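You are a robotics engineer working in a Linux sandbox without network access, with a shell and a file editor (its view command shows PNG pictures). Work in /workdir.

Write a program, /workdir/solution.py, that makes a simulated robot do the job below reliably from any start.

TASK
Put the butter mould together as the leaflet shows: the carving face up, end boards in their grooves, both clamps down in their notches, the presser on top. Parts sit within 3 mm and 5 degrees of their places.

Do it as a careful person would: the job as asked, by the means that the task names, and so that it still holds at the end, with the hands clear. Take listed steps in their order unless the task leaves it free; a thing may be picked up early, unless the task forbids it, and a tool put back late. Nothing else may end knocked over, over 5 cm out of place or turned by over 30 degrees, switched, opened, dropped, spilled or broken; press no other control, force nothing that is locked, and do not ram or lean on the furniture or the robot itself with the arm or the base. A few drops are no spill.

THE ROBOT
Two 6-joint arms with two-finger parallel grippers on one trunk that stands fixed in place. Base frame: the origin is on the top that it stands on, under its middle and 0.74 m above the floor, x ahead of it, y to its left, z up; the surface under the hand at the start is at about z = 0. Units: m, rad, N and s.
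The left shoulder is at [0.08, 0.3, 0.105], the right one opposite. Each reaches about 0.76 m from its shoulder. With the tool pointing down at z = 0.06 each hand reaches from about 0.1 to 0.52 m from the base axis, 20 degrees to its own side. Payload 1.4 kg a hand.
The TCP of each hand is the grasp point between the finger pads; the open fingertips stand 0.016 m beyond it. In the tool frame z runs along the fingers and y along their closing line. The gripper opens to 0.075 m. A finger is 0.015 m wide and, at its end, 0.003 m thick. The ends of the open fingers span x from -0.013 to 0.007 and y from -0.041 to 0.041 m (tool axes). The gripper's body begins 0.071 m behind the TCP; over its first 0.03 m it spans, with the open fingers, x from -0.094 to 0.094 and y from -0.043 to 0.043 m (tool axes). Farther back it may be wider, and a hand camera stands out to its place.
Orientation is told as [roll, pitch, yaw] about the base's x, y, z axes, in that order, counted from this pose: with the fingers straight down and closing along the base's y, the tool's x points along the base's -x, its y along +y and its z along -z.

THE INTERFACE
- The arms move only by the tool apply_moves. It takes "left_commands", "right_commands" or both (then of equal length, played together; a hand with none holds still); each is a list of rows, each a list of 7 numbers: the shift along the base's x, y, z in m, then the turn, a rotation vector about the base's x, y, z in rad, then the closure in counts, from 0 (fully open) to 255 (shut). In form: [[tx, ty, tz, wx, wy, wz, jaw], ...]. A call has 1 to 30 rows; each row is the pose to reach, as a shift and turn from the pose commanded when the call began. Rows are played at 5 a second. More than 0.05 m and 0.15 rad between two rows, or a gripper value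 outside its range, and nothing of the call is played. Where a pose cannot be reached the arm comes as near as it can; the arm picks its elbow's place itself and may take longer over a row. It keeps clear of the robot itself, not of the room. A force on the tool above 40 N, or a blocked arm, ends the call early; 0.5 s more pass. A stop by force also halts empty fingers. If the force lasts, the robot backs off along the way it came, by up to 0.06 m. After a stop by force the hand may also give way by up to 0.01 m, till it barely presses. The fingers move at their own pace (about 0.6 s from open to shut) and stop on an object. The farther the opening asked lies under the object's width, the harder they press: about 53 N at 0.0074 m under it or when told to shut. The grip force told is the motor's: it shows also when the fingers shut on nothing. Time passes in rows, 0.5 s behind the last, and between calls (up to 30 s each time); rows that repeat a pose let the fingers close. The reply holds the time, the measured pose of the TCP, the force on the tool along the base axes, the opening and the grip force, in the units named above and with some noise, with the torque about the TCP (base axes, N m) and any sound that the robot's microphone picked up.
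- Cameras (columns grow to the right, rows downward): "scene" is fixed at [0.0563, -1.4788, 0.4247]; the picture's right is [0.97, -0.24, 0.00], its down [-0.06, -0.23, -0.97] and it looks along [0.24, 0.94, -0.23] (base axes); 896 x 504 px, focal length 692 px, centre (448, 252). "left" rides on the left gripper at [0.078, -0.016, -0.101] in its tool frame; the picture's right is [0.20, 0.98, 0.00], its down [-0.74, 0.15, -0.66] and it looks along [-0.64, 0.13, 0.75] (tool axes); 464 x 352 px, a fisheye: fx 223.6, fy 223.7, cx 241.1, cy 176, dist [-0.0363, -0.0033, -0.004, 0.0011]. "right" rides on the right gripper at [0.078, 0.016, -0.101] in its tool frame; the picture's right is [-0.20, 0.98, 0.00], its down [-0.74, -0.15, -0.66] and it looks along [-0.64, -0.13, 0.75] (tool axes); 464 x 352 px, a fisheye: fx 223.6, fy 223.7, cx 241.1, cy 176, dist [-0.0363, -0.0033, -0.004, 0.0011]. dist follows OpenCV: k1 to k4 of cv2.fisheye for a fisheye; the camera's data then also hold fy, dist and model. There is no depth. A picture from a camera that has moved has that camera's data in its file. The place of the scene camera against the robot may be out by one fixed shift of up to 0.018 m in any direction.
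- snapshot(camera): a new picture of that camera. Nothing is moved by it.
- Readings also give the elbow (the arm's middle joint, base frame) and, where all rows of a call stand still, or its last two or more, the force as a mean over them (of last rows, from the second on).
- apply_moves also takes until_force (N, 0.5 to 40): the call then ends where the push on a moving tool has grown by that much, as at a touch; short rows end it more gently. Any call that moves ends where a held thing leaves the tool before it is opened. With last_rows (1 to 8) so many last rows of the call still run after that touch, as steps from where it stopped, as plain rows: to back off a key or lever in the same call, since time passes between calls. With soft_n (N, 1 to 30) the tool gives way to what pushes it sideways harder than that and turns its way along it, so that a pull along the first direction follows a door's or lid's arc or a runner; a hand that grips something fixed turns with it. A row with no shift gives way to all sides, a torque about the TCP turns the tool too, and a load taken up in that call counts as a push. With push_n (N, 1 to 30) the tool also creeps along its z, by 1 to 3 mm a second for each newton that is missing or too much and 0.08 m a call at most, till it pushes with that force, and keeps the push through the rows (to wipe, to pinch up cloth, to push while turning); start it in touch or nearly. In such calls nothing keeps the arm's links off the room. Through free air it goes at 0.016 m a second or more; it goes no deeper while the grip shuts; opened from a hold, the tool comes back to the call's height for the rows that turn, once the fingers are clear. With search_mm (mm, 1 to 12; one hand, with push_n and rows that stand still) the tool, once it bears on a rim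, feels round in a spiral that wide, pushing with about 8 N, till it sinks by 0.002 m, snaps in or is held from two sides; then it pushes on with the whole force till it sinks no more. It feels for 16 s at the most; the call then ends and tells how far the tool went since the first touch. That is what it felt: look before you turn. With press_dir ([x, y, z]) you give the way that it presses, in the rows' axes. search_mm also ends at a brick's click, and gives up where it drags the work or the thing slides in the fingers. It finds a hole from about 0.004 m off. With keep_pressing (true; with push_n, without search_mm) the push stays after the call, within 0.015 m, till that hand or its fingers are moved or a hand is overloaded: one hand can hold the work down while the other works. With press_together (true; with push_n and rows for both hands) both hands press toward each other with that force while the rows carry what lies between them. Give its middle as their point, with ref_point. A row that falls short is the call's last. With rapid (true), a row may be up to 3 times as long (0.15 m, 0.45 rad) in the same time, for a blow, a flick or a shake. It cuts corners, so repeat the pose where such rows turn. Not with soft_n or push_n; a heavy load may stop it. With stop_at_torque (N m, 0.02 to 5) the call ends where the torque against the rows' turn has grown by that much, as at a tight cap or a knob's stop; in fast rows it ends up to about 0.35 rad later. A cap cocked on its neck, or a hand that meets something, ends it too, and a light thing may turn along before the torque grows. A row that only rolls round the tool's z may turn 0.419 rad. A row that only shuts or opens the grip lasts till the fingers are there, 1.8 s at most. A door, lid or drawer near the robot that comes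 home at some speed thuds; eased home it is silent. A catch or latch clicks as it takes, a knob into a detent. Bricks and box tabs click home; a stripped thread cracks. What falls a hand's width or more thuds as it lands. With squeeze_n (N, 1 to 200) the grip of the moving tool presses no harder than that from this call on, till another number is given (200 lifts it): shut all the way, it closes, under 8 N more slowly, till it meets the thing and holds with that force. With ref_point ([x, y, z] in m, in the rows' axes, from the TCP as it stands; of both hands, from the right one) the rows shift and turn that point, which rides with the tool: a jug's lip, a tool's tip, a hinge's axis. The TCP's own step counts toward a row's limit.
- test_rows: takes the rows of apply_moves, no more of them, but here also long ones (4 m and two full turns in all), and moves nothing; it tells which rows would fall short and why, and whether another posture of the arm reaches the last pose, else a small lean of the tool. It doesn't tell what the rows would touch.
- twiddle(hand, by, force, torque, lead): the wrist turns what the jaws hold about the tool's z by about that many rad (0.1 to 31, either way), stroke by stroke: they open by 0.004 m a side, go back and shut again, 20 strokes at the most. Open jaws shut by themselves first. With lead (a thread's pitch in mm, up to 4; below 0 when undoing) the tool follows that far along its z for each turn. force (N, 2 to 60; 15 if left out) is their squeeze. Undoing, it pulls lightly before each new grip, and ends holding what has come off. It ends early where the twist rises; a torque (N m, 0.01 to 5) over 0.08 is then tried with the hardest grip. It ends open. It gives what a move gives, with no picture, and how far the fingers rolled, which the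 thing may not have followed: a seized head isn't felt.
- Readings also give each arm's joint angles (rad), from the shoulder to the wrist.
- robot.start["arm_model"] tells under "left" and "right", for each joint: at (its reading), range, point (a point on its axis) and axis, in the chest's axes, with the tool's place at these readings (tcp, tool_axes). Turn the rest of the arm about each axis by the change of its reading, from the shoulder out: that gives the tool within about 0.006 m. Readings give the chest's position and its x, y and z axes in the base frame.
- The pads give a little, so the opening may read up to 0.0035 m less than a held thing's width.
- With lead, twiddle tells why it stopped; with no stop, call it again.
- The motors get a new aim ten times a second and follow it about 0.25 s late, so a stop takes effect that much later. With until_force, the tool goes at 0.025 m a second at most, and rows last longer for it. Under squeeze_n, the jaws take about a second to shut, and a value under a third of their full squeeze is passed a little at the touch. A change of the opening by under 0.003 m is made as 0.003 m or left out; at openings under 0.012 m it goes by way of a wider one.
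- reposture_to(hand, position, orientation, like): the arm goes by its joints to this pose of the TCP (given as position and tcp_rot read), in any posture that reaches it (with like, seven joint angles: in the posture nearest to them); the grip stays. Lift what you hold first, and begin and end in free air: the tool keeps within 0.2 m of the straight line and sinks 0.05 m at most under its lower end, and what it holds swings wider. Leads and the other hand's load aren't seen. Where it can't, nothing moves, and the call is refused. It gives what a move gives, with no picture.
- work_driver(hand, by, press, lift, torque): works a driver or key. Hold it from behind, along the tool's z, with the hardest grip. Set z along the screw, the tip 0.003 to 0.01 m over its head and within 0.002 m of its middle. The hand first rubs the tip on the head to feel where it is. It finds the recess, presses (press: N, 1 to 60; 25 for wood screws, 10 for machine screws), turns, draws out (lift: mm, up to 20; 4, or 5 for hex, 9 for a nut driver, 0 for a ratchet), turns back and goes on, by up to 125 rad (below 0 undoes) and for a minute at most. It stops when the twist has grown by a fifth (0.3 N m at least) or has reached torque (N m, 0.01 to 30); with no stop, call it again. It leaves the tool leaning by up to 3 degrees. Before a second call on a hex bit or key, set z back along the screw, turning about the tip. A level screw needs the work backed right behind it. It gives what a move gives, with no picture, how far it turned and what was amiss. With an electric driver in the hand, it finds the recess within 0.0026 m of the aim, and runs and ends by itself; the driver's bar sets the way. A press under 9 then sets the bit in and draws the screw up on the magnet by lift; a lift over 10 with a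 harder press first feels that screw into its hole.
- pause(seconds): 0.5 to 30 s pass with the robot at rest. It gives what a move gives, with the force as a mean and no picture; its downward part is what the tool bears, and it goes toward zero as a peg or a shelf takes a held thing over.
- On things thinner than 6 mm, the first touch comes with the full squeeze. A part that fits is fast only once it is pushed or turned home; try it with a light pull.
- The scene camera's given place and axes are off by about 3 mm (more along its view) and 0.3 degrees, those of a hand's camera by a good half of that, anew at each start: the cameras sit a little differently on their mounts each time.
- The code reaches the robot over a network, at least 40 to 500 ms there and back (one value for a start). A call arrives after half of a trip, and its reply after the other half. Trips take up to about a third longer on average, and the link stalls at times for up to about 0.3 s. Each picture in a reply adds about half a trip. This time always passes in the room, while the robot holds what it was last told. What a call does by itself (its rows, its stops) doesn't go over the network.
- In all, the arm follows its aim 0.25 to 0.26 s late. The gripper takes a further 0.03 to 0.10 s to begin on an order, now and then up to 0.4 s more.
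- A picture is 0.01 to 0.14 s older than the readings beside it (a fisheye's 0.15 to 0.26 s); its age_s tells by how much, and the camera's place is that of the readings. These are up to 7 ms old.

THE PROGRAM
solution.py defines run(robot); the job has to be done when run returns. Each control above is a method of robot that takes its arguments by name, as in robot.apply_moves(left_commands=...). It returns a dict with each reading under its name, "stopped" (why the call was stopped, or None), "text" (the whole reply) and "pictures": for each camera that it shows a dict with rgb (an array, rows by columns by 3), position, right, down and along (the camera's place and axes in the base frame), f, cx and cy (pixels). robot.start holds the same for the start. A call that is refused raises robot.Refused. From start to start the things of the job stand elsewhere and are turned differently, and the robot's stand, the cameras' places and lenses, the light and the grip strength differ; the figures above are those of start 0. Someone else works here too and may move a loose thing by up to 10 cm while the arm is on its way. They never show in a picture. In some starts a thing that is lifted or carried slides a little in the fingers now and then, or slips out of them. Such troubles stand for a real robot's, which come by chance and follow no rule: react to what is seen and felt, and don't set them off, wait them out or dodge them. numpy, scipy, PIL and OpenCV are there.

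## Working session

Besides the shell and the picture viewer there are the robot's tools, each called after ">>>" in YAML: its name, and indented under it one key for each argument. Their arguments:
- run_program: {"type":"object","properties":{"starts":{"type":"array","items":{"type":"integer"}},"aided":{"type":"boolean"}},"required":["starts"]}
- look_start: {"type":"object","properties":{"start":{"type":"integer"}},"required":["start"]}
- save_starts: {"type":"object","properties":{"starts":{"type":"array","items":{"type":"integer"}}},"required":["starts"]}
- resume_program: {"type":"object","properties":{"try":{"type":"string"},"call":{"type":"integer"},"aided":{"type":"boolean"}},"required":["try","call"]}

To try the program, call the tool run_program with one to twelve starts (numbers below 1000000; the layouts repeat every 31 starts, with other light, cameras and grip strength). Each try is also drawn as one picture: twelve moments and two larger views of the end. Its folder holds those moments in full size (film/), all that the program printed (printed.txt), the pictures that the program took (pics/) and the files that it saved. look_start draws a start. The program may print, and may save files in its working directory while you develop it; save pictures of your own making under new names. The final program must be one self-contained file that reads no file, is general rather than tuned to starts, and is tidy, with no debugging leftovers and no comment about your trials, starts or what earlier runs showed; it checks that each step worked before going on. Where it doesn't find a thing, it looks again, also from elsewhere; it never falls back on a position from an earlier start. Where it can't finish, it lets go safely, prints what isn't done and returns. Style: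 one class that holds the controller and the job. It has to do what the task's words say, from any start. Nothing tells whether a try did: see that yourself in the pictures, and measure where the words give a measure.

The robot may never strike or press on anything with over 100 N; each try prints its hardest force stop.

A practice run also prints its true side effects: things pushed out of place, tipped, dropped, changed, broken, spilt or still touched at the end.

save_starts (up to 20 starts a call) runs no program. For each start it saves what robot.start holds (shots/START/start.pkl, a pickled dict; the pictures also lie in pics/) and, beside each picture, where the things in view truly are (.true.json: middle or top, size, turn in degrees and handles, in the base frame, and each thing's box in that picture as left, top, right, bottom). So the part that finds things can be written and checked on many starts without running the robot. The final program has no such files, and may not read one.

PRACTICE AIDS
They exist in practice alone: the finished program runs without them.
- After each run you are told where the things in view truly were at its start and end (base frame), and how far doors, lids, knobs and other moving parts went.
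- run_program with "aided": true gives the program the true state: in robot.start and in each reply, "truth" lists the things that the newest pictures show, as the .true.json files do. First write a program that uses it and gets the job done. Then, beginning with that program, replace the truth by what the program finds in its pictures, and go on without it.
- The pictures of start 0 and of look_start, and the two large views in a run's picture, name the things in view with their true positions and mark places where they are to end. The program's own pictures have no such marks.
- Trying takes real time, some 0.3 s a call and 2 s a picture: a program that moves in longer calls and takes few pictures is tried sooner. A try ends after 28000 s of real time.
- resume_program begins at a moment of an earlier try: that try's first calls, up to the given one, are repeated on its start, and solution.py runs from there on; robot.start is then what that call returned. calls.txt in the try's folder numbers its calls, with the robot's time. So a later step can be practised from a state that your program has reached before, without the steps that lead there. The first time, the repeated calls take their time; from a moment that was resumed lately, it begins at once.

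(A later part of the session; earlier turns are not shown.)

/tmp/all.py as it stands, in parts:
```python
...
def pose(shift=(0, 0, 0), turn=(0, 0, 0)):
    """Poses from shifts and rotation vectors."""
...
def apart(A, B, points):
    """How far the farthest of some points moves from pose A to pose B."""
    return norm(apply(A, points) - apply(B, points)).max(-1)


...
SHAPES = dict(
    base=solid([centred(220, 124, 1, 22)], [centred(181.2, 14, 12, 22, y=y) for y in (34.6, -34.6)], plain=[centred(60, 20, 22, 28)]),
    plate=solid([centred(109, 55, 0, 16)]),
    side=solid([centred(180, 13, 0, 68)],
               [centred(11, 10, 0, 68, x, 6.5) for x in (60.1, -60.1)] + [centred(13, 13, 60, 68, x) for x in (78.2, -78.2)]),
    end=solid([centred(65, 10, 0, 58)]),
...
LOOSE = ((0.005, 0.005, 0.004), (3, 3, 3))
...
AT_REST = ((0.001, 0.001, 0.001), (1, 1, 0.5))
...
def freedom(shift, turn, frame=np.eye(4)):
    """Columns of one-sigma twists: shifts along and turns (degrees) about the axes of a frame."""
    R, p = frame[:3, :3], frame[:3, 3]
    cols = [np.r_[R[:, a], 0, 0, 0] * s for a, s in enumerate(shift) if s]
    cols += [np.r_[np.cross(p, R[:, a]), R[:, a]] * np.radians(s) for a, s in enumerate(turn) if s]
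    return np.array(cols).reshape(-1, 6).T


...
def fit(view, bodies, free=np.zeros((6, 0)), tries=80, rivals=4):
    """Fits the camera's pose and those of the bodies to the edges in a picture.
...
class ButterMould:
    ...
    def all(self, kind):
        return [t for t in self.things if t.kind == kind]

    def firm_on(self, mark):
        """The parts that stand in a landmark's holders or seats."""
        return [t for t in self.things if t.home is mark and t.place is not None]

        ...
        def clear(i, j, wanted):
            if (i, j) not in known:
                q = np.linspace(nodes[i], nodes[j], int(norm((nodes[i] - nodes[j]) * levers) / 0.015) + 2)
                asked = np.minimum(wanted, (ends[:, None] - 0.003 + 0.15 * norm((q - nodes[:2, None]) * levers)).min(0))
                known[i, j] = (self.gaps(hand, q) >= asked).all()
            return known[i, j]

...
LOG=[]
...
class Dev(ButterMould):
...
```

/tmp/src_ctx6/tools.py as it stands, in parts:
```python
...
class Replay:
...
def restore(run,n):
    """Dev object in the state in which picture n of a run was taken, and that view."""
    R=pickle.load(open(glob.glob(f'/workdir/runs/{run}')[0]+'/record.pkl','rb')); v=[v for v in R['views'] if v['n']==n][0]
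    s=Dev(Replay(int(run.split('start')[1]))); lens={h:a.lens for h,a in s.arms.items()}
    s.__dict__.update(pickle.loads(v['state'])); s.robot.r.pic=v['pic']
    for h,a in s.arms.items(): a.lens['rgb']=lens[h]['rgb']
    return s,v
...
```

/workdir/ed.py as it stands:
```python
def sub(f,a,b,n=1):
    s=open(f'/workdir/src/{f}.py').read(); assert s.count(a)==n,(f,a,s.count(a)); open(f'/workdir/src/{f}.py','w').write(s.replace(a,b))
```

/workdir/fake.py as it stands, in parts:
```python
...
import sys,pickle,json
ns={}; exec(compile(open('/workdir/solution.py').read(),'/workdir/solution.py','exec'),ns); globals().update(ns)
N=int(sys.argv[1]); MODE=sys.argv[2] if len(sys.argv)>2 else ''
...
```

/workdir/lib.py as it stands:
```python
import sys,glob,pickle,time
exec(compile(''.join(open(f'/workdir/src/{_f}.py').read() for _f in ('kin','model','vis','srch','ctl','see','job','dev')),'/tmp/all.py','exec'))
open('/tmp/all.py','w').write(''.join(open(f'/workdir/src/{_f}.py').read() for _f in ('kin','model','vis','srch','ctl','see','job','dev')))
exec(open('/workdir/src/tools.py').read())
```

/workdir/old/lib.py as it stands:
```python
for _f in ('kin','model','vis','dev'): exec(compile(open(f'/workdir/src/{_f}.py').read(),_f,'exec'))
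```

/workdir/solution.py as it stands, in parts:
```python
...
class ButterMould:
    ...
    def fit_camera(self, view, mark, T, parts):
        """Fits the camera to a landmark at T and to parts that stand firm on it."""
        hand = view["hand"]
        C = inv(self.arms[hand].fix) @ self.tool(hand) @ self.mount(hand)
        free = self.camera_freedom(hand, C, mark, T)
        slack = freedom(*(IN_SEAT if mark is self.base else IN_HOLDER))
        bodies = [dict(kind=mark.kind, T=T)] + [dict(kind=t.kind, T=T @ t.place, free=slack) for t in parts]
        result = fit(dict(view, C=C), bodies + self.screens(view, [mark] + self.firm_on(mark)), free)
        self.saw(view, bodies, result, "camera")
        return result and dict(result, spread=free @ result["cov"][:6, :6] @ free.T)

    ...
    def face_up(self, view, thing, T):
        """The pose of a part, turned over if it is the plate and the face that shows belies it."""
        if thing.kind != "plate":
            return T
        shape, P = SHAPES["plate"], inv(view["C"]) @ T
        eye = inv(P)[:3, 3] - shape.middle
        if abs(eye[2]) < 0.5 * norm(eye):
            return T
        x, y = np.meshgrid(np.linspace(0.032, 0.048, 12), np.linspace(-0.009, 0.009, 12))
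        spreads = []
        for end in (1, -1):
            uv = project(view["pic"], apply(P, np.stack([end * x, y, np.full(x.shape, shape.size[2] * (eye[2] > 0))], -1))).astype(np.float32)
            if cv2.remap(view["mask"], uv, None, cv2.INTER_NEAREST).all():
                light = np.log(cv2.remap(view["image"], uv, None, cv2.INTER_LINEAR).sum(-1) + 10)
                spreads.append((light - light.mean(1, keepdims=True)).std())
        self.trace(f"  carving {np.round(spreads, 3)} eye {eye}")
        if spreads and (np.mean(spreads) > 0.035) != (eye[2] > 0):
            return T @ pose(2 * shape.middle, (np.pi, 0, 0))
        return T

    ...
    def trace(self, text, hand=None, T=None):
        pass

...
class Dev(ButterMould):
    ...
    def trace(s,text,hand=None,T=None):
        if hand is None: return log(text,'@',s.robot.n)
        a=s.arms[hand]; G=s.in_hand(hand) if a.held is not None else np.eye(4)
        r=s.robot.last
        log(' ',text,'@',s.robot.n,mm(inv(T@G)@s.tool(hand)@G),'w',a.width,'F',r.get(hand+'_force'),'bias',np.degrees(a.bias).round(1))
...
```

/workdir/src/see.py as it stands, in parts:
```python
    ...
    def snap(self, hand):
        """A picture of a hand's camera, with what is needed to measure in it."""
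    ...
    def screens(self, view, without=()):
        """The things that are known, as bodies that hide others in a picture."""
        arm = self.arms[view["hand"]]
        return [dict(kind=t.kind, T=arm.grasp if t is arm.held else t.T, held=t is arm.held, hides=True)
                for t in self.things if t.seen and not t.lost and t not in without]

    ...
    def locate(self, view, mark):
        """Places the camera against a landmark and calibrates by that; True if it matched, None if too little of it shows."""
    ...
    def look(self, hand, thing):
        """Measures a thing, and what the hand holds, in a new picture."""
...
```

```bash
cd /workdir && grep -n -B14 -A10 'TROUBLE' runs/018_start88/log.txt | cut -c1-200; echo; awk '/== side/{n++} n==2' runs/018_start98/log.txt | awk '/== end/{exit} 1' | cut -c1-200
```

```text
196-  fit 232 pic 38 call 141 left base:0.91/83 side:0.90/52 side:0.89/32 plate:0.00/0 s 96.5 d [-0.65  0.46 -0.    0.29 -0.06  0.12]
197-  pressed @ 141 [-1.43  0.09 -0.38  0.14  0.08 -0.39] w 0.009 F [0.2, -1.9, 4.4] bias [-0.2  0.1 -0.2 -0.3  0.1 -0.3]
198-  fit 233 pic 39 call 144 left base:0.91/89 side:0.94/58 side:0.91/66 plate:1.00/12 s 136.8 d [ 0.53 -0.57  0.07 -0.21 -0.04 -0.09]
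199-  fit 234 pic 39 call 144 left end:0.93/18 s 8.4 d [-0.34 -0.11  0.3  -0.04 -0.22 -0.16]
200-  fit 235 pic 39 call 144 left end:0.91/17 s 7.7 d [ 0.54 -0.26 -1.07 -0.03  0.29 -0.5 ]
201-seated end True [-0.34 -0.08  0.3  -0.04 -0.22 -0.07] @ 144
202-== end left cost 0.10 grip [-0.    0.    0.04  0.81 -0.    3.03] 0.034 @ 144
203-  fit 236 pic 40 call 147 left rack:1.00/25 end:0.98/26 s 44.9 d [-0.11  0.48 -0.46  0.04 -0.32  0.04]
204-  fit 237 pic 40 call 147 left end:0.98/27 s 20.9 d [-0.27  0.07  0.08  0.09  0.19 -0.03]
205-  fit 238 pic 40 call 147 left end:1.00/27 s 21.5 d [-2.12 -0.18 -0.98 -0.03  1.04 -0.2 ]
206-  fit 239 pic 41 call 149 left rack:1.00/25 end:0.89/30 s 44.8 d [-0.3  -0.66  1.29 -0.04  0.33 -0.08]
207-  fit 240 pic 41 call 149 left end:0.89/30 s 21.0 d [ 0.11  0.02  0.13 -0.01 -0.01 -0.02]
208-  fit 241 pic 41 call 149 left end:0.90/30 s 21.2 d [ 1.48  0.23  0.75  0.06 -0.37  0.08]
209-  at grip @ 152 [ 3.81  0.98  5.47 -0.27  0.21  0.15] w 0.0339 F [6.8, 2.3, 0.5] bias [-0.  -0.2  0.5 -0.3  0.   0.1]
210:TROUBLE the fingers met something on their way to the end @ 153
211-== end left cost 0.23 grip [ 0.01 -0.    0.04  0.68 -0.    3.07] 0.034 @ 153
212-  fit 242 pic 42 call 155 left rack:1.00/27 end:0.98/25 s 44.0 d [-0.72 -0.25 -0.57 -0.   -0.4   0.03]
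213-  fit 243 pic 42 call 155 left end:0.97/25 s 19.3 d [-0.28  0.02 -0.01  0.02  0.12 -0.08]
214-  fit 244 pic 42 call 155 left end:0.97/25 s 19.5 d [-1.08 -0.05 -0.63  0.04  0.44 -0.14]
215-  fit 245 pic 43 call 157 left rack:1.00/27 end:0.93/31 s 48.2 d [ 0.38  0.35 -0.67  0.03  0.2   0.09]
216-  fit 246 pic 43 call 157 left end:0.92/31 s 21.4 d [ 0.24  0.1   0.12  0.1  -0.19  0.01]
217-  fit 247 pic 43 call 157 left end:0.93/31 s 21.6 d [ 0.9   0.2   0.5   0.13 -0.41  0.06]
218-  at grip @ 159 [ 0.11  0.5  -0.79  0.05  0.07  0.04] w 0.0339 F [-0.7, 0.0, 0.2] bias [ 0.   0.  -0.1 -0.   0.   0.1]
219-  gripped @ 160 [-0.08 -0.13 -0.64  0.22  0.04 -0.03] w 0.009 F [-2.2, -0.7, 0.6] bias [ 0.   0.  -0.1 -0.   0.   0.1]
220-   truth end [259. 110. 141.] yaw 107.0 tilt 0

== side left cost 0.01 grip [-0.    0.    0.05 -0.14  0.    3.14] 0.036 @ 77
  fit 95 pic 23 call 79 left rack:1.00/32 side:0.98/51 end:0.94/18 end:1.00/24 s 103.0 d [-0.76  1.08  1.04 -0.13 -0.16  0.04]
  fit 96 pic 23 call 79 left side:0.98/51 s 39.7 d [ 0.02  0.09  0.15  0.05 -0.01 -0.01]
  fit 97 pic 23 call 79 left side:0.98/51 s 39.7 d [ 0.14  0.12  0.32  0.06 -0.12  0.  ]
  fit 98 pic 24 call 81 left rack:1.00/32 side:0.94/55 end:0.96/18 end:0.98/26 s 103.4 d [-0.08 -0.02 -0.03  0.06  0.02 -0.  ]
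  fit 99 pic 24 call 81 left side:0.94/55 s 39.5 d [-0.01  0.1   0.07  0.07  0.01 -0.01]
  fit 100 pic 24 call 81 left side:0.94/55 s 39.6 d [ 0.    0.12  0.1   0.09 -0.   -0.01]
  at grip @ 83 [-0.47  0.08  0.38 -0.05 -0.09 -0.13] w 0.0357 F [-0.4, -0.1, -0.6] bias [ 0.  -0.1  0.   0.  -0.   0. ]
  gripped @ 84 [ 0.07 -0.21  0.42  0.09 -0.03 -0.18] w 0.0126 F [0.5, 0.8, 0.0] bias [ 0.  -0.1  0.   0.  -0.   0. ]
   truth side [ 207. -103.  143.] yaw 1.0 tilt 2
  fit 101 pic 25 call 88 left side:0.89/48 s 25.2 d [-0.33 -0.03 -0.09  0.31 -0.08 -0.13]
  fit 102 pic 25 call 88 left side:0.87/47 s 23.5 d [-0.21 -0.04 -0.33  0.34 -0.22 -0.1 ]
  fit 103 pic 25 call 88 left base:0.93/49 side:0.94/57 plate:1.00/32 s 80.9 d [-0.82 -0.85 -0.69  0.07 -0.12 -0.19]
   truth side [ 207. -106.   85.] yaw 1.0 tilt 1
  fit 104 pic 26 call 90 left side:0.98/47 s 28.7 d [-0.28 -0.06 -0.18  0.32 -0.11 -0.09]
  fit 105 pic 26 call 90 left side:0.98/46 s 28.5 d [-0.15 -0.11 -0.43  0.32 -0.24 -0.07]
  fit 106 pic 26 call 90 left base:0.94/13 side:0.97/65 plate:0.97/30 s 66.8 d [ 0.   -0.73 -0.3  -0.03  0.    0.01]
   truth side [ 206. -102.   54.] yaw 1.0 tilt 1
  fit 107 pic 27 call 95 left side:0.99/39 s 22.5 d [-0.36 -0.33 -0.15  0.01 -0.06 -0.04]
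  fit 108 pic 27 call 95 left side:0.99/39 s 22.4 d [-0.3  -0.36 -0.35  0.02 -0.14 -0.03]
  fit 109 pic 27 call 95 left base:0.93/22 side:0.97/68 plate:0.94/30 s 74.4 d [ 0.61 -0.17  0.44 -0.01 -0.03 -0.06]
  hover @ 95 [-0.74 -0.52  9.39  0.33  0.28 -0.02] w 0.0126 F [1.3, -3.5, -0.1] bias [-0.  -0.4 -0.3  0.1  0.3 -0.1]
   truth side [ 206. -100.   59.] yaw 1.0 tilt 0
  fit 110 pic 28 call 99 left side:1.00/40 s 23.6 d [-0.4  -0.31 -0.15  0.01 -0.01 -0.06]
  fit 111 pic 28 call 99 left side:0.99/40 s 23.8 d [-0.37 -0.32 -0.33  0.02 -0.05 -0.05]
  fit 112 pic 28 call 99 left base:0.96/20 side:0.97/65 plate:0.94/25 s 69.5 d [ 0.18 -0.22 -0.05 -0.04  0.07 -0.02]
  hover @ 99 [-0.68  0.57 14.22 -0.05  0.02  0.21] w 0.0126 F [0.8, 1.0, -1.3] bias [-0.1 -0.4 -0.1 -0.3  0.3 -0.1]
  sunk to 0.002 @ 100 [ 0.36 -5.97  9.86 -1.51 -0.09  0.29] w 0.0126 F [1.1, -4.4, 3.3] bias [-0.1 -0.4 -0.1 -0.3  0.3 -0.1]
  fit 113 pic 29 call 104 left side:0.97/39 s 20.4 d [-0.46 -0.43 -0.24 -0.09  0.13  0.06]
  fit 114 pic 29 call 104 left side:0.97/39 s 20.6 d [-0.53 -0.43 -0.44 -0.06  0.18  0.05]
  fit 115 pic 29 call 104 left base:0.99/22 side:0.97/62 plate:0.96/25 s 70.9 d [ 1.45  1.24  0.79  0.03 -0.12  0.03]
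  hover @ 104 [-2.93  0.2  13.25  0.29  0.21 -0.25] w 0.0126 F [-0.7, 1.5, -2.3] bias [ 0.1 -0.3 -0.2 -0.3  0.4  0.1]
  sunk to 0.002 @ 105 [ 2.34 -6.72 10.02 -1.9  -0.34  0.02] w 0.0126 F [0.8, -5.4, 3.7] bias [ 0.1 -0.3 -0.2 -0.3  0.4  0.1]
  fit 116 pic 30 call 109 left side:0.96/38 s 19.6 d [-0.38 -0.5  -0.1  -0.18 -0.1   0.01]
  fit 117 pic 30 call 109 left side:0.96/38 s 19.3 d [-0.26 -0.52 -0.33 -0.17 -0.22  0.04]
  fit 118 pic 30 call 109 left base:1.00/19 side:0.98/73 plate:0.87/34 s 77.4 d [ 0.02 -0.51 -0.46 -0.01  0.21 -0.25]
  hover @ 109 [ 3.22  0.71 10.19  0.3  -0.28  0.33] w 0.0126 F [0.6, -1.1, -0.3] bias [ 0.  -0.4 -0.1 -0.1  0.3  0. ]
   truth plate [206. -64.  30.] yaw -180.0 tilt 0
  fit 119 pic 31 call 113 left side:0.94/47 s 24.0 d [-0.33 -0.52 -0.16 -0.19 -0.18  0.09]
  fit 120 pic 31 call 113 left side:0.96/46 s 25.0 d [-0.14 -0.56 -0.5  -0.17 -0.38  0.13]
  fit 121 pic 31 call 113 left base:1.00/27 side:0.97/75 plate:0.95/35 s 87.1 d [ 0.49  0.35  0.38 -0.13  0.19 -0.09]
  hover @ 113 [ 2.41 -1.14 12.39  0.02  0.06  0.21] w 0.0126 F [1.4, -2.4, -0.3] bias [ 0.  -0.5 -0.2 -0.1  0.4  0. ]
  sunk to 0.002 @ 114 [ 5.1  -0.43  7.92 -0.45 -0.73 -0.04] w 0.0126 F [0.2, -3.8, 0.9] bias [ 0.  -0.5 -0.2 -0.1  0.4  0. ]
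   truth base [206. -64.  14.] yaw -180.0 tilt 0
   truth side [206. -29.  46.] yaw -180.0 tilt 0
  fit 122 pic 32 call 118 left side:0.97/39 s 20.0 d [-0.29 -0.37  0.06 -0.12 -0.31  0.  ]
  fit 123 pic 32 call 118 left side:0.97/38 s 19.6 d [ 0.01 -0.45 -0.1  -0.15 -0.61  0.08]
  fit 124 pic 32 call 118 left base:0.98/22 side:0.98/65 plate:0.95/25 s 72.3 d [ 0.77  0.13  0.03  0.09 -0.03 -0.09]
  hover @ 118 [-1.92  0.24 12.09  0.31 -0.23 -0.05] w 0.0126 F [0.3, -2.3, 0.0] bias [-0.1 -0.3 -0.6  0.2  0.3 -0.1]
  sunk to 0.002 @ 119 [-1.39  0.36  2.83  0.17 -0.62 -0.09] w 0.0126 F [-0.6, 4.3, -2.5] bias [-0.1 -0.3 -0.6  0.2  0.3 -0.1]
  sunk to -0.004 @ 120 [-0.6  -0.63  0.44 -0.04 -0.31 -0.09] w 0.0126 F [0.2, -0.5, 0.4] bias [-0.1 -0.3 -0.6  0.2  0.3 -0.1]
   truth side [206. -98.  46.] yaw 0.0 tilt 0
  fit 125 pic 33 call 121 left side:0.97/46 s 24.1 d [-0.44 -0.33 -0.09 -0.05  0.01  0.02]
  fit 126 pic 33 call 121 left side:0.97/46 s 24.2 d [-0.47 -0.33 -0.18 -0.04  0.03  0.01]
  fit 127 pic 33 call 121 left base:0.97/21 side:0.95/69 plate:0.96/33 s 75.5 d [-0.13 -0.51 -0.38  0.02 -0.03 -0.02]
  pressed @ 121 [-0.11 -0.23  0.27  0.07 -0.01 -0.07] w 0.0126 F [0.2, -0.5, 0.4] bias [-0.1 -0.3 -0.6  0.2  0.3 -0.1]
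  fit 128 pic 34 call 124 left base:1.00/36 side:0.96/56 plate:0.96/30 s 78.4 d [-0.02 -0.07 -0.36 -0.04  0.03 -0.04]
  fit 129 pic 34 call 124 left side:0.95/50 s 27.6 d [-0.19  0.23  0.55  0.14  0.1  -0.01]
  fit 130 pic 34 call 124 left side:0.95/49 s 26.8 d [ 0.04  0.53  0.9   0.35 -0.11  0.03]
seated side True [-0.19  0.23  0.55  0.14  0.1  -0.01] @ 124
```

```bash
cd /workdir && cat src/tools.py | head -42; cat > t10.py <<'EOF'
# seated parts: match of the true and of displaced hypotheses
exec(open('lib.py').read())
rows=[]
for d in sorted(glob.glob('runs/'+sys.argv[1]))[int(sys.argv[2])::2]:
    run=d.split('/')[-1]; V=pickle.load(open(d+'/record.pkl','rb'))['views']
    S=[pickle.loads(v['state']) for v in V]; s=Dev(Replay(int(run.split('start')[1])))
    for v,st,pv in zip(V[1:],S[1:],S):
        h=v['hand']
        if pv['arms'][h].held is None or st['arms'][h].held is not None: continue
        s.__dict__.update(pickle.loads(v['state'])); s.robot.r.pic=v['pic']
        t=s.things[pv['arms'][h].held.number]
        if t.home is not s.base or t.kind=='base': continue
        view=s.snap(h)
        if not s.locate(view,s.base): continue
        T0=t.T
        for name,d in (('true',(0,0,0)),('z+8',(0,0,.008)),('z-8',(0,0,-.008)),('z-4',(0,0,-.004)),('y5',(0,.005,0)),('y-12',(0,-.012,0)),('x5',(.005,0,0)),('z-20',(0,0,-.02))):
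            T=T0@pose(d); r=[]
            for slack in (AT_REST,LOOSE):
                f=fit(view,[dict(kind=t.kind,T=T,free=freedom(*slack))]+s.screens(view,[t]),tries=150,rivals=5)
                r+=[f['match'][0],f['score'],f['cover'][0],apart(f['T'][0],T,SHAPES[t.kind].corners)*1000] if f else [0,-99,0,0]
            rows.append((run,v['n'],t.kind,name,*r))
pickle.dump(rows,open(f'/tmp/h{sys.argv[2]}.pkl','wb'))
EOF
time (python3 t10.py '01[78]_*' 0 & python3 t10.py '01[78]_*' 1; wait)
cat > /tmp/rep2.py <<'EOF'
import pickle,numpy as np
R=pickle.load(open('/tmp/h0.pkl','rb'))+pickle.load(open('/tmp/h1.pkl','rb'))
for k in ('plate','side','end','clamp','presser'):
    for name in ('true','z+8','z-8','z-4','y5','y-12','x5','z-20'):
        a=np.array([r[4:] for r in R if r[2]==k and r[3]==name]); g=a[:,5]-a[:,1]
        loose=(g>2.5)&(a[:,4]>np.where(g>6,.72,np.clip(a[:,0]+.15,.72,.85)))
        stay=~loose&(a[:,3]<4); lstay=loose&(a[:,7]<4)
        print(k,name,len(a),'match pct',np.percentile(a[:,0],[0,10,50,90,100]).round(2),'in seat: now',(stay&(a[:,0]>.7)|lstay).sum(),'0.6',(stay&(a[:,0]>.6)|lstay).sum(),'0.6&nogain',(stay&((a[:,0]>.7)|(a[:,0]>.6)&(g<2.5))|lstay).sum(),'0.55&nogain',(stay&((a[:,0]>.7)|(a[:,0]>.55)&(g<2.5))|lstay).sum())
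EOF
python3 /tmp/rep2.py
```

```text
def truth_bodies(things):
    return [dict(kind=KIND[t['name']],T=flat(t['centre'][0],t['centre'][1],t['foot_top_z'][0],np.radians(t['yaw'])),tilt=t['tilt']) for t in things if t['name'] in KIND]
def draw(view,res,k=2,crop=(0,260),text=''):
    im=cv2.resize(view['pic']['rgb'][...,::-1],None,fx=k,fy=k,interpolation=cv2.INTER_CUBIC)
    im=(255*(im/255.)**0.75).astype(np.uint8)
    cs,_=cv2.findContours(cv2.resize(view['mask'],None,fx=k,fy=k,interpolation=cv2.INTER_NEAREST),cv2.RETR_LIST,cv2.CHAIN_APPROX_NONE)
    cv2.drawContours(im,cs,-1,(255,128,128),1)
    for res in (res if isinstance(res,list) else [res]):
      if res:
        for uv,n in zip(res['edges']['uv'],res['near']):
            p=np.round(((uv[[1,3]]+.5)*k-.5)*16).astype(int).tolist()
            cv2.line(im,tuple(p[0]),tuple(p[1]),(0,255,0) if n>0.3 else (0,255,255) if n>0.12 else (0,0,255),1,cv2.LINE_AA,4)
    im=im[int(crop[0]*k):int(crop[1]*k)].copy()
    for j,t in enumerate(text.split('\n')): cv2.putText(im,t,(5,18+18*j),0,0.5,(255,255,255),1,cv2.LINE_AA)
    return im
def sheet(ims,name,cols=2):
    ims=list(ims)
    while len(ims)%cols: ims.append(ims[0]*0)
    cv2.imwrite(name,np.vstack([np.hstack(ims[r:r+cols]) for r in range(0,len(ims),cols)]))
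def outline(im,view,kind,T,k,col):
    S=SHAPES[kind]; P=inv(view['C'])@T
    for a,b in zip(project(view['pic'],apply(P,S.mid-S.half)),project(view['pic'],apply(P,S.mid+S.half))):
        cv2.line(im,tuple(np.round(((a+.5)*k-.5)*16).astype(int).tolist()),tuple(np.round(((b+.5)*k-.5)*16).astype(int).tolist()),col,1,cv2.LINE_AA,4)
class Replay:
    Refused=type('Refused',(Exception,),{})
    def __init__(s,n): s.start=pickle.load(open(f'/workdir/shots/{n%31}/start.pkl','rb')); s.pic=None
    def snapshot(s,camera): return dict(pictures={camera:s.pic})
def restore(run,n):
    """Dev object in the state in which picture n of a run was taken, and that view."""
    R=pickle.load(open(glob.glob(f'/workdir/runs/{run}')[0]+'/record.pkl','rb')); v=[v for v in R['views'] if v['n']==n][0]
    s=Dev(Replay(int(run.split('start')[1]))); lens={h:a.lens for h,a in s.arms.items()}
    s.__dict__.update(pickle.loads(v['state'])); s.robot.r.pic=v['pic']
    for h,a in s.arms.items(): a.lens['rgb']=lens[h]['rgb']
    return s,v
def layout(n):
    TR={}
    for c in ('scene','left','right'):
        for t in json.load(open(f'/workdir/shots/{n%31}/pics/000_{c}.true.json'))['things']: TR[(t['name'],tuple(t['centre']))]=t
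    return truth_bodies(TR.values())
plate true 20 match pct [0.83 0.89 1.   1.   1.  ] in seat: now 20 0.6 20 0.6&nogain 20 0.55&nogain 20
plate z+8 20 match pct [0.7  0.75 0.82 0.84 0.89] in seat: now 0 0.6 0 0.6&nogain 0 0.55&nogain 0
plate z-8 20 match pct [0.51 0.53 0.59 0.63 0.64] in seat: now 0 0.6 0 0.6&nogain 0 0.55&nogain 0
plate z-4 20 match pct [0.81 0.88 1.   1.   1.  ] in seat: now 1 0.6 1 0.6&nogain 1 0.55&nogain 1
plate y5 20 match pct [0.61 0.64 0.81 1.   1.  ] in seat: now 0 0.6 0 0.6&nogain 0 0.55&nogain 0
plate y-12 20 match pct [0.44 0.51 0.61 0.67 0.7 ] in seat: now 0 0.6 0 0.6&nogain 0 0.55&nogain 0
plate x5 20 match pct [0.71 0.83 0.99 1.   1.  ] in seat: now 0 0.6 0 0.6&nogain 0 0.55&nogain 0
plate z-20 20 match pct [0. 0. 0. 0. 0.] in seat: now 0 0.6 0 0.6&nogain 0 0.55&nogain 0
side true 40 match pct [0.83 0.87 0.91 0.96 0.98] in seat: now 40 0.6 40 0.6&nogain 40 0.55&nogain 40
side z+8 40 match pct [0.74 0.76 0.83 0.86 0.91] in seat: now 1 0.6 1 0.6&nogain 1 0.55&nogain 1
side z-8 40 match pct [0.72 0.77 0.82 0.88 0.91] in seat: now 1 0.6 1 0.6&nogain 1 0.55&nogain 1
side z-4 40 match pct [0.79 0.82 0.87 0.91 0.94] in seat: now 7 0.6 7 0.6&nogain 7 0.55&nogain 7
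side y5 40 match pct [0.82 0.86 0.9  0.96 0.98] in seat: now 0 0.6 0 0.6&nogain 0 0.55&nogain 0
side y-12 40 match pct [0.37 0.39 0.48 0.62 0.78] in seat: now 0 0.6 0 0.6&nogain 0 0.55&nogain 0
side x5 40 match pct [0.68 0.76 0.83 0.9  0.96] in seat: now 1 0.6 1 0.6&nogain 1 0.55&nogain 1
side z-20 40 match pct [0.47 0.47 0.53 0.59 0.61] in seat: now 0 0.6 0 0.6&nogain 0 0.55&nogain 0
end true 40 match pct [0.82 0.89 0.93 0.98 1.  ] in seat: now 40 0.6 40 0.6&nogain 40 0.55&nogain 40
end z+8 40 match pct [0.68 0.7  0.8  0.88 0.91] in seat: now 28 0.6 28 0.6&nogain 28 0.55&nogain 28
end z-8 40 match pct [0.65 0.8  0.88 0.92 0.95] in seat: now 27 0.6 27 0.6&nogain 27 0.55&nogain 27
end z-4 40 match pct [0.79 0.85 0.9  0.95 1.  ] in seat: now 37 0.6 37 0.6&nogain 37 0.55&nogain 37
end y5 40 match pct [0.36 0.77 0.9  0.98 1.  ] in seat: now 0 0.6 0 0.6&nogain 0 0.55&nogain 0
end y-12 40 match pct [0.42 0.47 0.58 0.66 0.75] in seat: now 0 0.6 0 0.6&nogain 0 0.55&nogain 0
end x5 40 match pct [0.74 0.77 0.85 0.91 0.97] in seat: now 35 0.6 35 0.6&nogain 35 0.55&nogain 35
end z-20 40 match pct [0.27 0.4  0.54 0.64 0.75] in seat: now 3 0.6 7 0.6&nogain 7 0.55&nogain 17
clamp true 40 match pct [0.68 0.77 0.87 0.95 0.98] in seat: now 38 0.6 40 0.6&nogain 40 0.55&nogain 40
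clamp z+8 40 match pct [0.62 0.71 0.79 0.9  0.97] in seat: now 16 0.6 18 0.6&nogain 16 0.55&nogain 16
clamp z-8 40 match pct [0.57 0.65 0.79 0.88 0.94] in seat: now 6 0.6 9 0.6&nogain 6 0.55&nogain 6
clamp z-4 40 match pct [0.68 0.74 0.87 0.93 0.98] in seat: now 33 0.6 35 0.6&nogain 34 0.55&nogain 34
clamp y5 40 match pct [0.22 0.72 0.83 0.91 0.94] in seat: now 0 0.6 0 0.6&nogain 0 0.55&nogain 0
clamp y-12 40 match pct [0.32 0.34 0.5  0.6  0.71] in seat: now 0 0.6 0 0.6&nogain 0 0.55&nogain 0
clamp x5 40 match pct [0.52 0.7  0.8  0.86 0.93] in seat: now 10 0.6 13 0.6&nogain 11 0.55&nogain 11
clamp z-20 40 match pct [0.28 0.39 0.52 0.67 0.76] in seat: now 1 0.6 4 0.6&nogain 2 0.55&nogain 2
presser true 20 match pct [0.76 0.86 0.96 1.   1.  ] in seat: now 20 0.6 20 0.6&nogain 20 0.55&nogain 20
presser z+8 20 match pct [0.66 0.81 0.89 0.94 0.99] in seat: now 0 0.6 0 0.6&nogain 0 0.55&nogain 0
presser z-8 20 match pct [0.49 0.54 0.66 0.95 0.99] in seat: now 0 0.6 0 0.6&nogain 0 0.55&nogain 0
presser z-4 20 match pct [0.86 0.92 0.97 1.   1.  ] in seat: now 0 0.6 0 0.6&nogain 0 0.55&nogain 0
presser y5 20 match pct [0.57 0.84 0.96 1.   1.  ] in seat: now 0 0.6 0 0.6&nogain 0 0.55&nogain 0
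presser y-12 20 match pct [0.33 0.38 0.57 0.63 0.69] in seat: now 0 0.6 3 0.6&nogain 0 0.55&nogain 0
presser x5 20 match pct [0.63 0.8  0.94 0.98 1.  ] in seat: now 4 0.6 4 0.6&nogain 4 0.55&nogain 4
presser z-20 20 match pct [0.  0.  0.4 1.  1. ] in seat: now 10 0.6 10 0.6&nogain 10 0.55&nogain 10
real	2m26.958s
user	4m46.916s
sys	0m1.717s
```

```bash
cd /workdir && cat > /tmp/e3.py <<'EOF'
from ed import sub
sub('see', '''        best = SimpleNamespace(T=T, match=0.0, cover=0.0, score=-np.inf, slack=None)
''', '''        best = SimpleNamespace(T=T, match=0.0, cover=0.0, score=-np.inf, slack=None, rivalled=False)
''')
sub('see', '''                    best = SimpleNamespace(T=result["T"][0], match=match, cover=result["cover"][0], score=result["score"], slack=slack)
''', '''                    best = SimpleNamespace(T=result["T"][0], match=match, cover=result["cover"][0], score=result["score"], slack=slack, rivalled=False)
                else:
                    best.rivalled = gain > 2.5
''')
sub('see', '''        if found.match > 0.7 and (found.cover''', '''        faint = SHAPES[thing.kind].colour == "dark" and not found.rivalled
        if found.match > (0.6 if faint else 0.7) and (found.cover''')
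sub('see', '''self.screens(view, [mark] + self.firm_on(mark)), free)''', '''self.screens(view, [mark] + parts), free)''')
EOF
python3 -c "import sys; sys.path.insert(0,'.'); exec(open('/tmp/e3.py').read())" && sed -n 14,20p src/see.py && cat > /tmp/t11.py <<'EOF'
import os; os.chdir('/workdir')
exec(open('lib.py').read())
for run,n,kind in (('018_start95',59,'clamp'),('018_start95',69,'base')):
    s,v=restore(run,n); LOG.clear()
    t=s.base if kind=='base' else [t for t in s.all(kind) if t.home is s.base and t.place is None][0]
    try: s.look(v['hand'],t); print('ok')
    except RuntimeError as e: print(e)
    print('\n'.join(l[:200] for l in LOG))
EOF
python3 /tmp/t11.py
```

```text
    def screens(self, view, without=()):
        """The things that are known, as bodies that hide others in a picture."""
        arm = self.arms[view["hand"]]
        return [dict(kind=t.kind, T=arm.grasp if t is arm.held else t.T, held=t is arm.held, hides=True)
                for t in self.things if t.seen and not t.lost and t not in without]

ok
  fit 0 pic 60 call 1 right base:0.95/80 side:0.97/38 side:0.93/35 end:0.99/9 end:0.93/8 clamp:0.91/40 plate:0.84/15 s 131.4 d [ 0.22 -0.56 -0.06 -0.1   0.    0.11]
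  fit 1 pic 60 call 1 right clamp:0.70/34 s 7.1 d [-0.06  0.31 -0.23  0.14 -0.13  0.16]
  fit 2 pic 60 call 1 right clamp:0.70/34 s 7.2 d [ 0.22  0.43 -1.09  0.44 -0.13  0.2 ]
ok
  fit 0 pic 70 call 1 right presser:0.77/41 s 11.0 d [ 0.21  0.35 -2.11  0.25 -0.19  2.03]
  fit 1 pic 70 call 1 right presser:0.80/40 s 17.2 d [-0.03 -0.66 -3.3  -0.22  0.4   2.  ]
  slid [-0.03 -0.66 -3.3  -0.22  0.4   2.  ] @ 1
  fit 2 pic 70 call 1 right base:0.86/36 side:0.58/20 side:1.00/2 end:0.57/0 end:0.00/0 clamp:0.88/9 clamp:0.76/18 plate:0.00/0 s 29.3 d [-0.55  0.17 -0.18  0.05  0.09 -0.18]
  fit 3 pic 70 call 1 right base:0.85/36 side:1.00/2 end:0.76/1 end:0.00/0 clamp:0.89/9 clamp:0.76/18 plate:0.00/0 s 28.9 d [-0.41  0.16 -0.02  0.08  0.07 -0.18]
```

```bash
cd /workdir && cat > mkfinal.py <<'EOF'
import re, ast
s = ''.join(open(f'/workdir/src/{n}.py').read() for n in 'kin model vis srch ctl see job main'.split())
s = re.sub(r'\n    def saw\(self.*?\n        pass\n', '', s, flags=re.S)
s = re.sub(r'\n    def trace\(self.*?\n        pass\n', '', s, flags=re.S)
s = ''.join(l for l in s.splitlines(True) if not re.match(r'\s*self\.(trace|saw)\(', l))
ast.parse(s)
assert 'trace(f' not in s and 'self.saw' not in s and 'self.trace' not in s
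open('/workdir/solution.py', 'w').write(s)
EOF
python3 mkfinal.py && wc solution.py && python3 -m pyflakes solution.py; python3 -m pycodestyle --max-line-length=160 solution.py | head; awk '{ if (length($0)>140) n++; if (length($0)>m) m=length($0)} END {print n, m}' solution.py; grep -n '#' solution.py | cut -c1-170; grep -n 'open(\|import \|truth' solution.py
```

```text
 1618 11421 89974 solution.py
11 167
24:# Spread of an arm's errors: foot (shift, turn), joint zeros, sag under gravity, camera mount (shift, turn).
269:# The things that lie flat on the table and serve to calibrate the arms, each with the parts that stand in its holders.
274:# The leaflet's steps: each part and its seats in the base's frame, each seat with the ways round that the part may sit.
281:# A part has to be in its seat once this later one is.
291:# Where a part is offered to an opening, try after try: shifts along and across it.
294:# Boxes to keep clear of: the robot's trunk and its arms' feet; in the tray's frame, the leaflet behind it and
295:# the cloth at its side; and, as long as the tray is not found, the far half of the table.
300:# The places that the cameras look at, one after the other, to cover the table within reach.
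303:# How far a thing may be from where it is believed to be: one-sigma shifts, and turns in degrees, in its own frame
304:# or, if it is held, in the tool's.
685:    # ---- the things on the table
726:    # ---- the arms' true geometry
802:    # ---- moving
874:    # ---- keeping clear
974:    # ---- seeing
1130:    # ---- finding things
1236:    # ---- choosing grips
1306:    # ---- taking hold and letting go
1336:        # The pads square the part up and centre it; along them it stays where it was.
1405:    # ---- the steps
1463:        # A held part hides much of the base, so both empty hands take their bearings from it first.
1505:                    # Long guides are tried a second stretch before the part is pushed down them.
1523:            # Well within its guides, a part may be let go to settle by itself.
6:from itertools import product, takewhile
7:from types import SimpleNamespace
9:import cv2
10:import numpy as np
11:from scipy.spatial.distance import cdist
12:from scipy.spatial.transform import Rotation
python3.13: No module named pyflakes
python3.13: No module named pycodestyle
```

```bash
cd /workdir && cat > lint.py <<'EOF'
import ast,re,sys
src=open('solution.py').read(); t=ast.parse(src)
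names=[n.id for n in ast.walk(t) if isinstance(n,ast.Name) and isinstance(n.ctx,ast.Load)]
attrs=[n.attr for n in ast.walk(t) if isinstance(n,ast.Attribute) and isinstance(n.ctx,ast.Load)]
for n in t.body:
    if isinstance(n,ast.FunctionDef) and n.name not in names and n.name!='run': print('unused function',n.name)
    if isinstance(n,ast.Assign):
        for x in n.targets:
            if x.id not in names: print('unused const',x.id)
    if isinstance(n,ast.ClassDef):
        for m in n.body:
            if isinstance(m,ast.FunctionDef) and m.name not in attrs and m.name!='__init__': print('unused method',m.name)
for f in ast.walk(t):
    if isinstance(f,ast.FunctionDef):
        L={n.id for n in ast.walk(f) if isinstance(n,ast.Name) and isinstance(n.ctx,ast.Load)}
        S={n.id for n in ast.walk(f) if isinstance(n,ast.Name) and isinstance(n.ctx,ast.Store)}|{a.arg for a in f.args.args}
        if S-L-{'_','self'}: print(f.name,'unused',S-L-{'_','self'})
for c in ast.walk(t):
    if isinstance(c,ast.Call) and getattr(c.func,'id','') in('SimpleNamespace','dict'):
        for k in c.keywords:
            if k.arg and k.arg not in attrs and f'"{k.arg}"' not in src: print('unused field',k.arg,c.lineno)
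for i,l in enumerate(src.split('\n'),1):
    if len(l)>140: print(i,len(l),l.strip()[:170])
EOF
python3 lint.py
```

```text
unused field rack 257
unused field rack 270
235 167 boxes=boxes, colour=colour, tone=-1.0 if colour == "grey" else 1.0, middle=(low + high) / 2, size=high - low, corners=np.array(list(product(*zip(low, high)))),
327 144 holds = [(pose(box.mean(1)) @ turn, np.diff(box)[:, 0] @ np.abs(turn[:3, :3]), turn[2, 2] > 0.9 and abs(turn[1, 1]) > 0.9) for turn in CUBE]
339 143 fields = [("tool", float, (4, 4)), ("way", float, 3)] + [(name, float) for name in ("depth", "width", "opening", "cost")] + [("top", bool)]
409 152 corners = np.array([(8, 0, 18), (8, 5, 18), (-9, 0, 18), (-9, 5, 18), (8, 0, -75), (8, 29, -75), (8, 29, -52), (-65, 0, -55), (-65, 8, -55)]) / 1000
594 143 blurred = [[(cv2.GaussianBlur(cv2.dilate(e, np.ones((k, k), np.uint8)), (0, 0), 0.5 * k) - 0.35) * mask for e in edges] for k in (5, 3, 1)]
635 143 T = T @ pose(turn=lean[:, None] * np.eye(3)[rng.integers(2, size=count)]) @ CUBE[rng.choice(len(CUBE), count, p=chance / chance.sum())]
689 143 self.things.append(SimpleNamespace(number=len(self.things), kind=kind, T=np.eye(4) if place is None else place, home=home, place=place,
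998 142 J = self.slopes(hand, [SimpleNamespace(q=self.arms[hand].q, camera=inv(flat(x, y, 0, yaw)) @ C, station=mark.station or 0)])[1][0]
1058 151 best = SimpleNamespace(T=result["T"][0], match=match, cover=result["cover"][0], score=result["score"], slack=slack, rivalled=False)
1086 142 uv = project(view["pic"], apply(P, np.stack([end * x, y, np.full(x.shape, shape.size[2] * (eye[2] > 0))], -1))).astype(np.float32)
1395 154 cost += np.min([(strain(self.solve(h, T[best, None] @ grips.tool[top])) + self.seating(h, thing, seats)[top]).min(1) for h in SIGN], 0).clip(0, 1)
```

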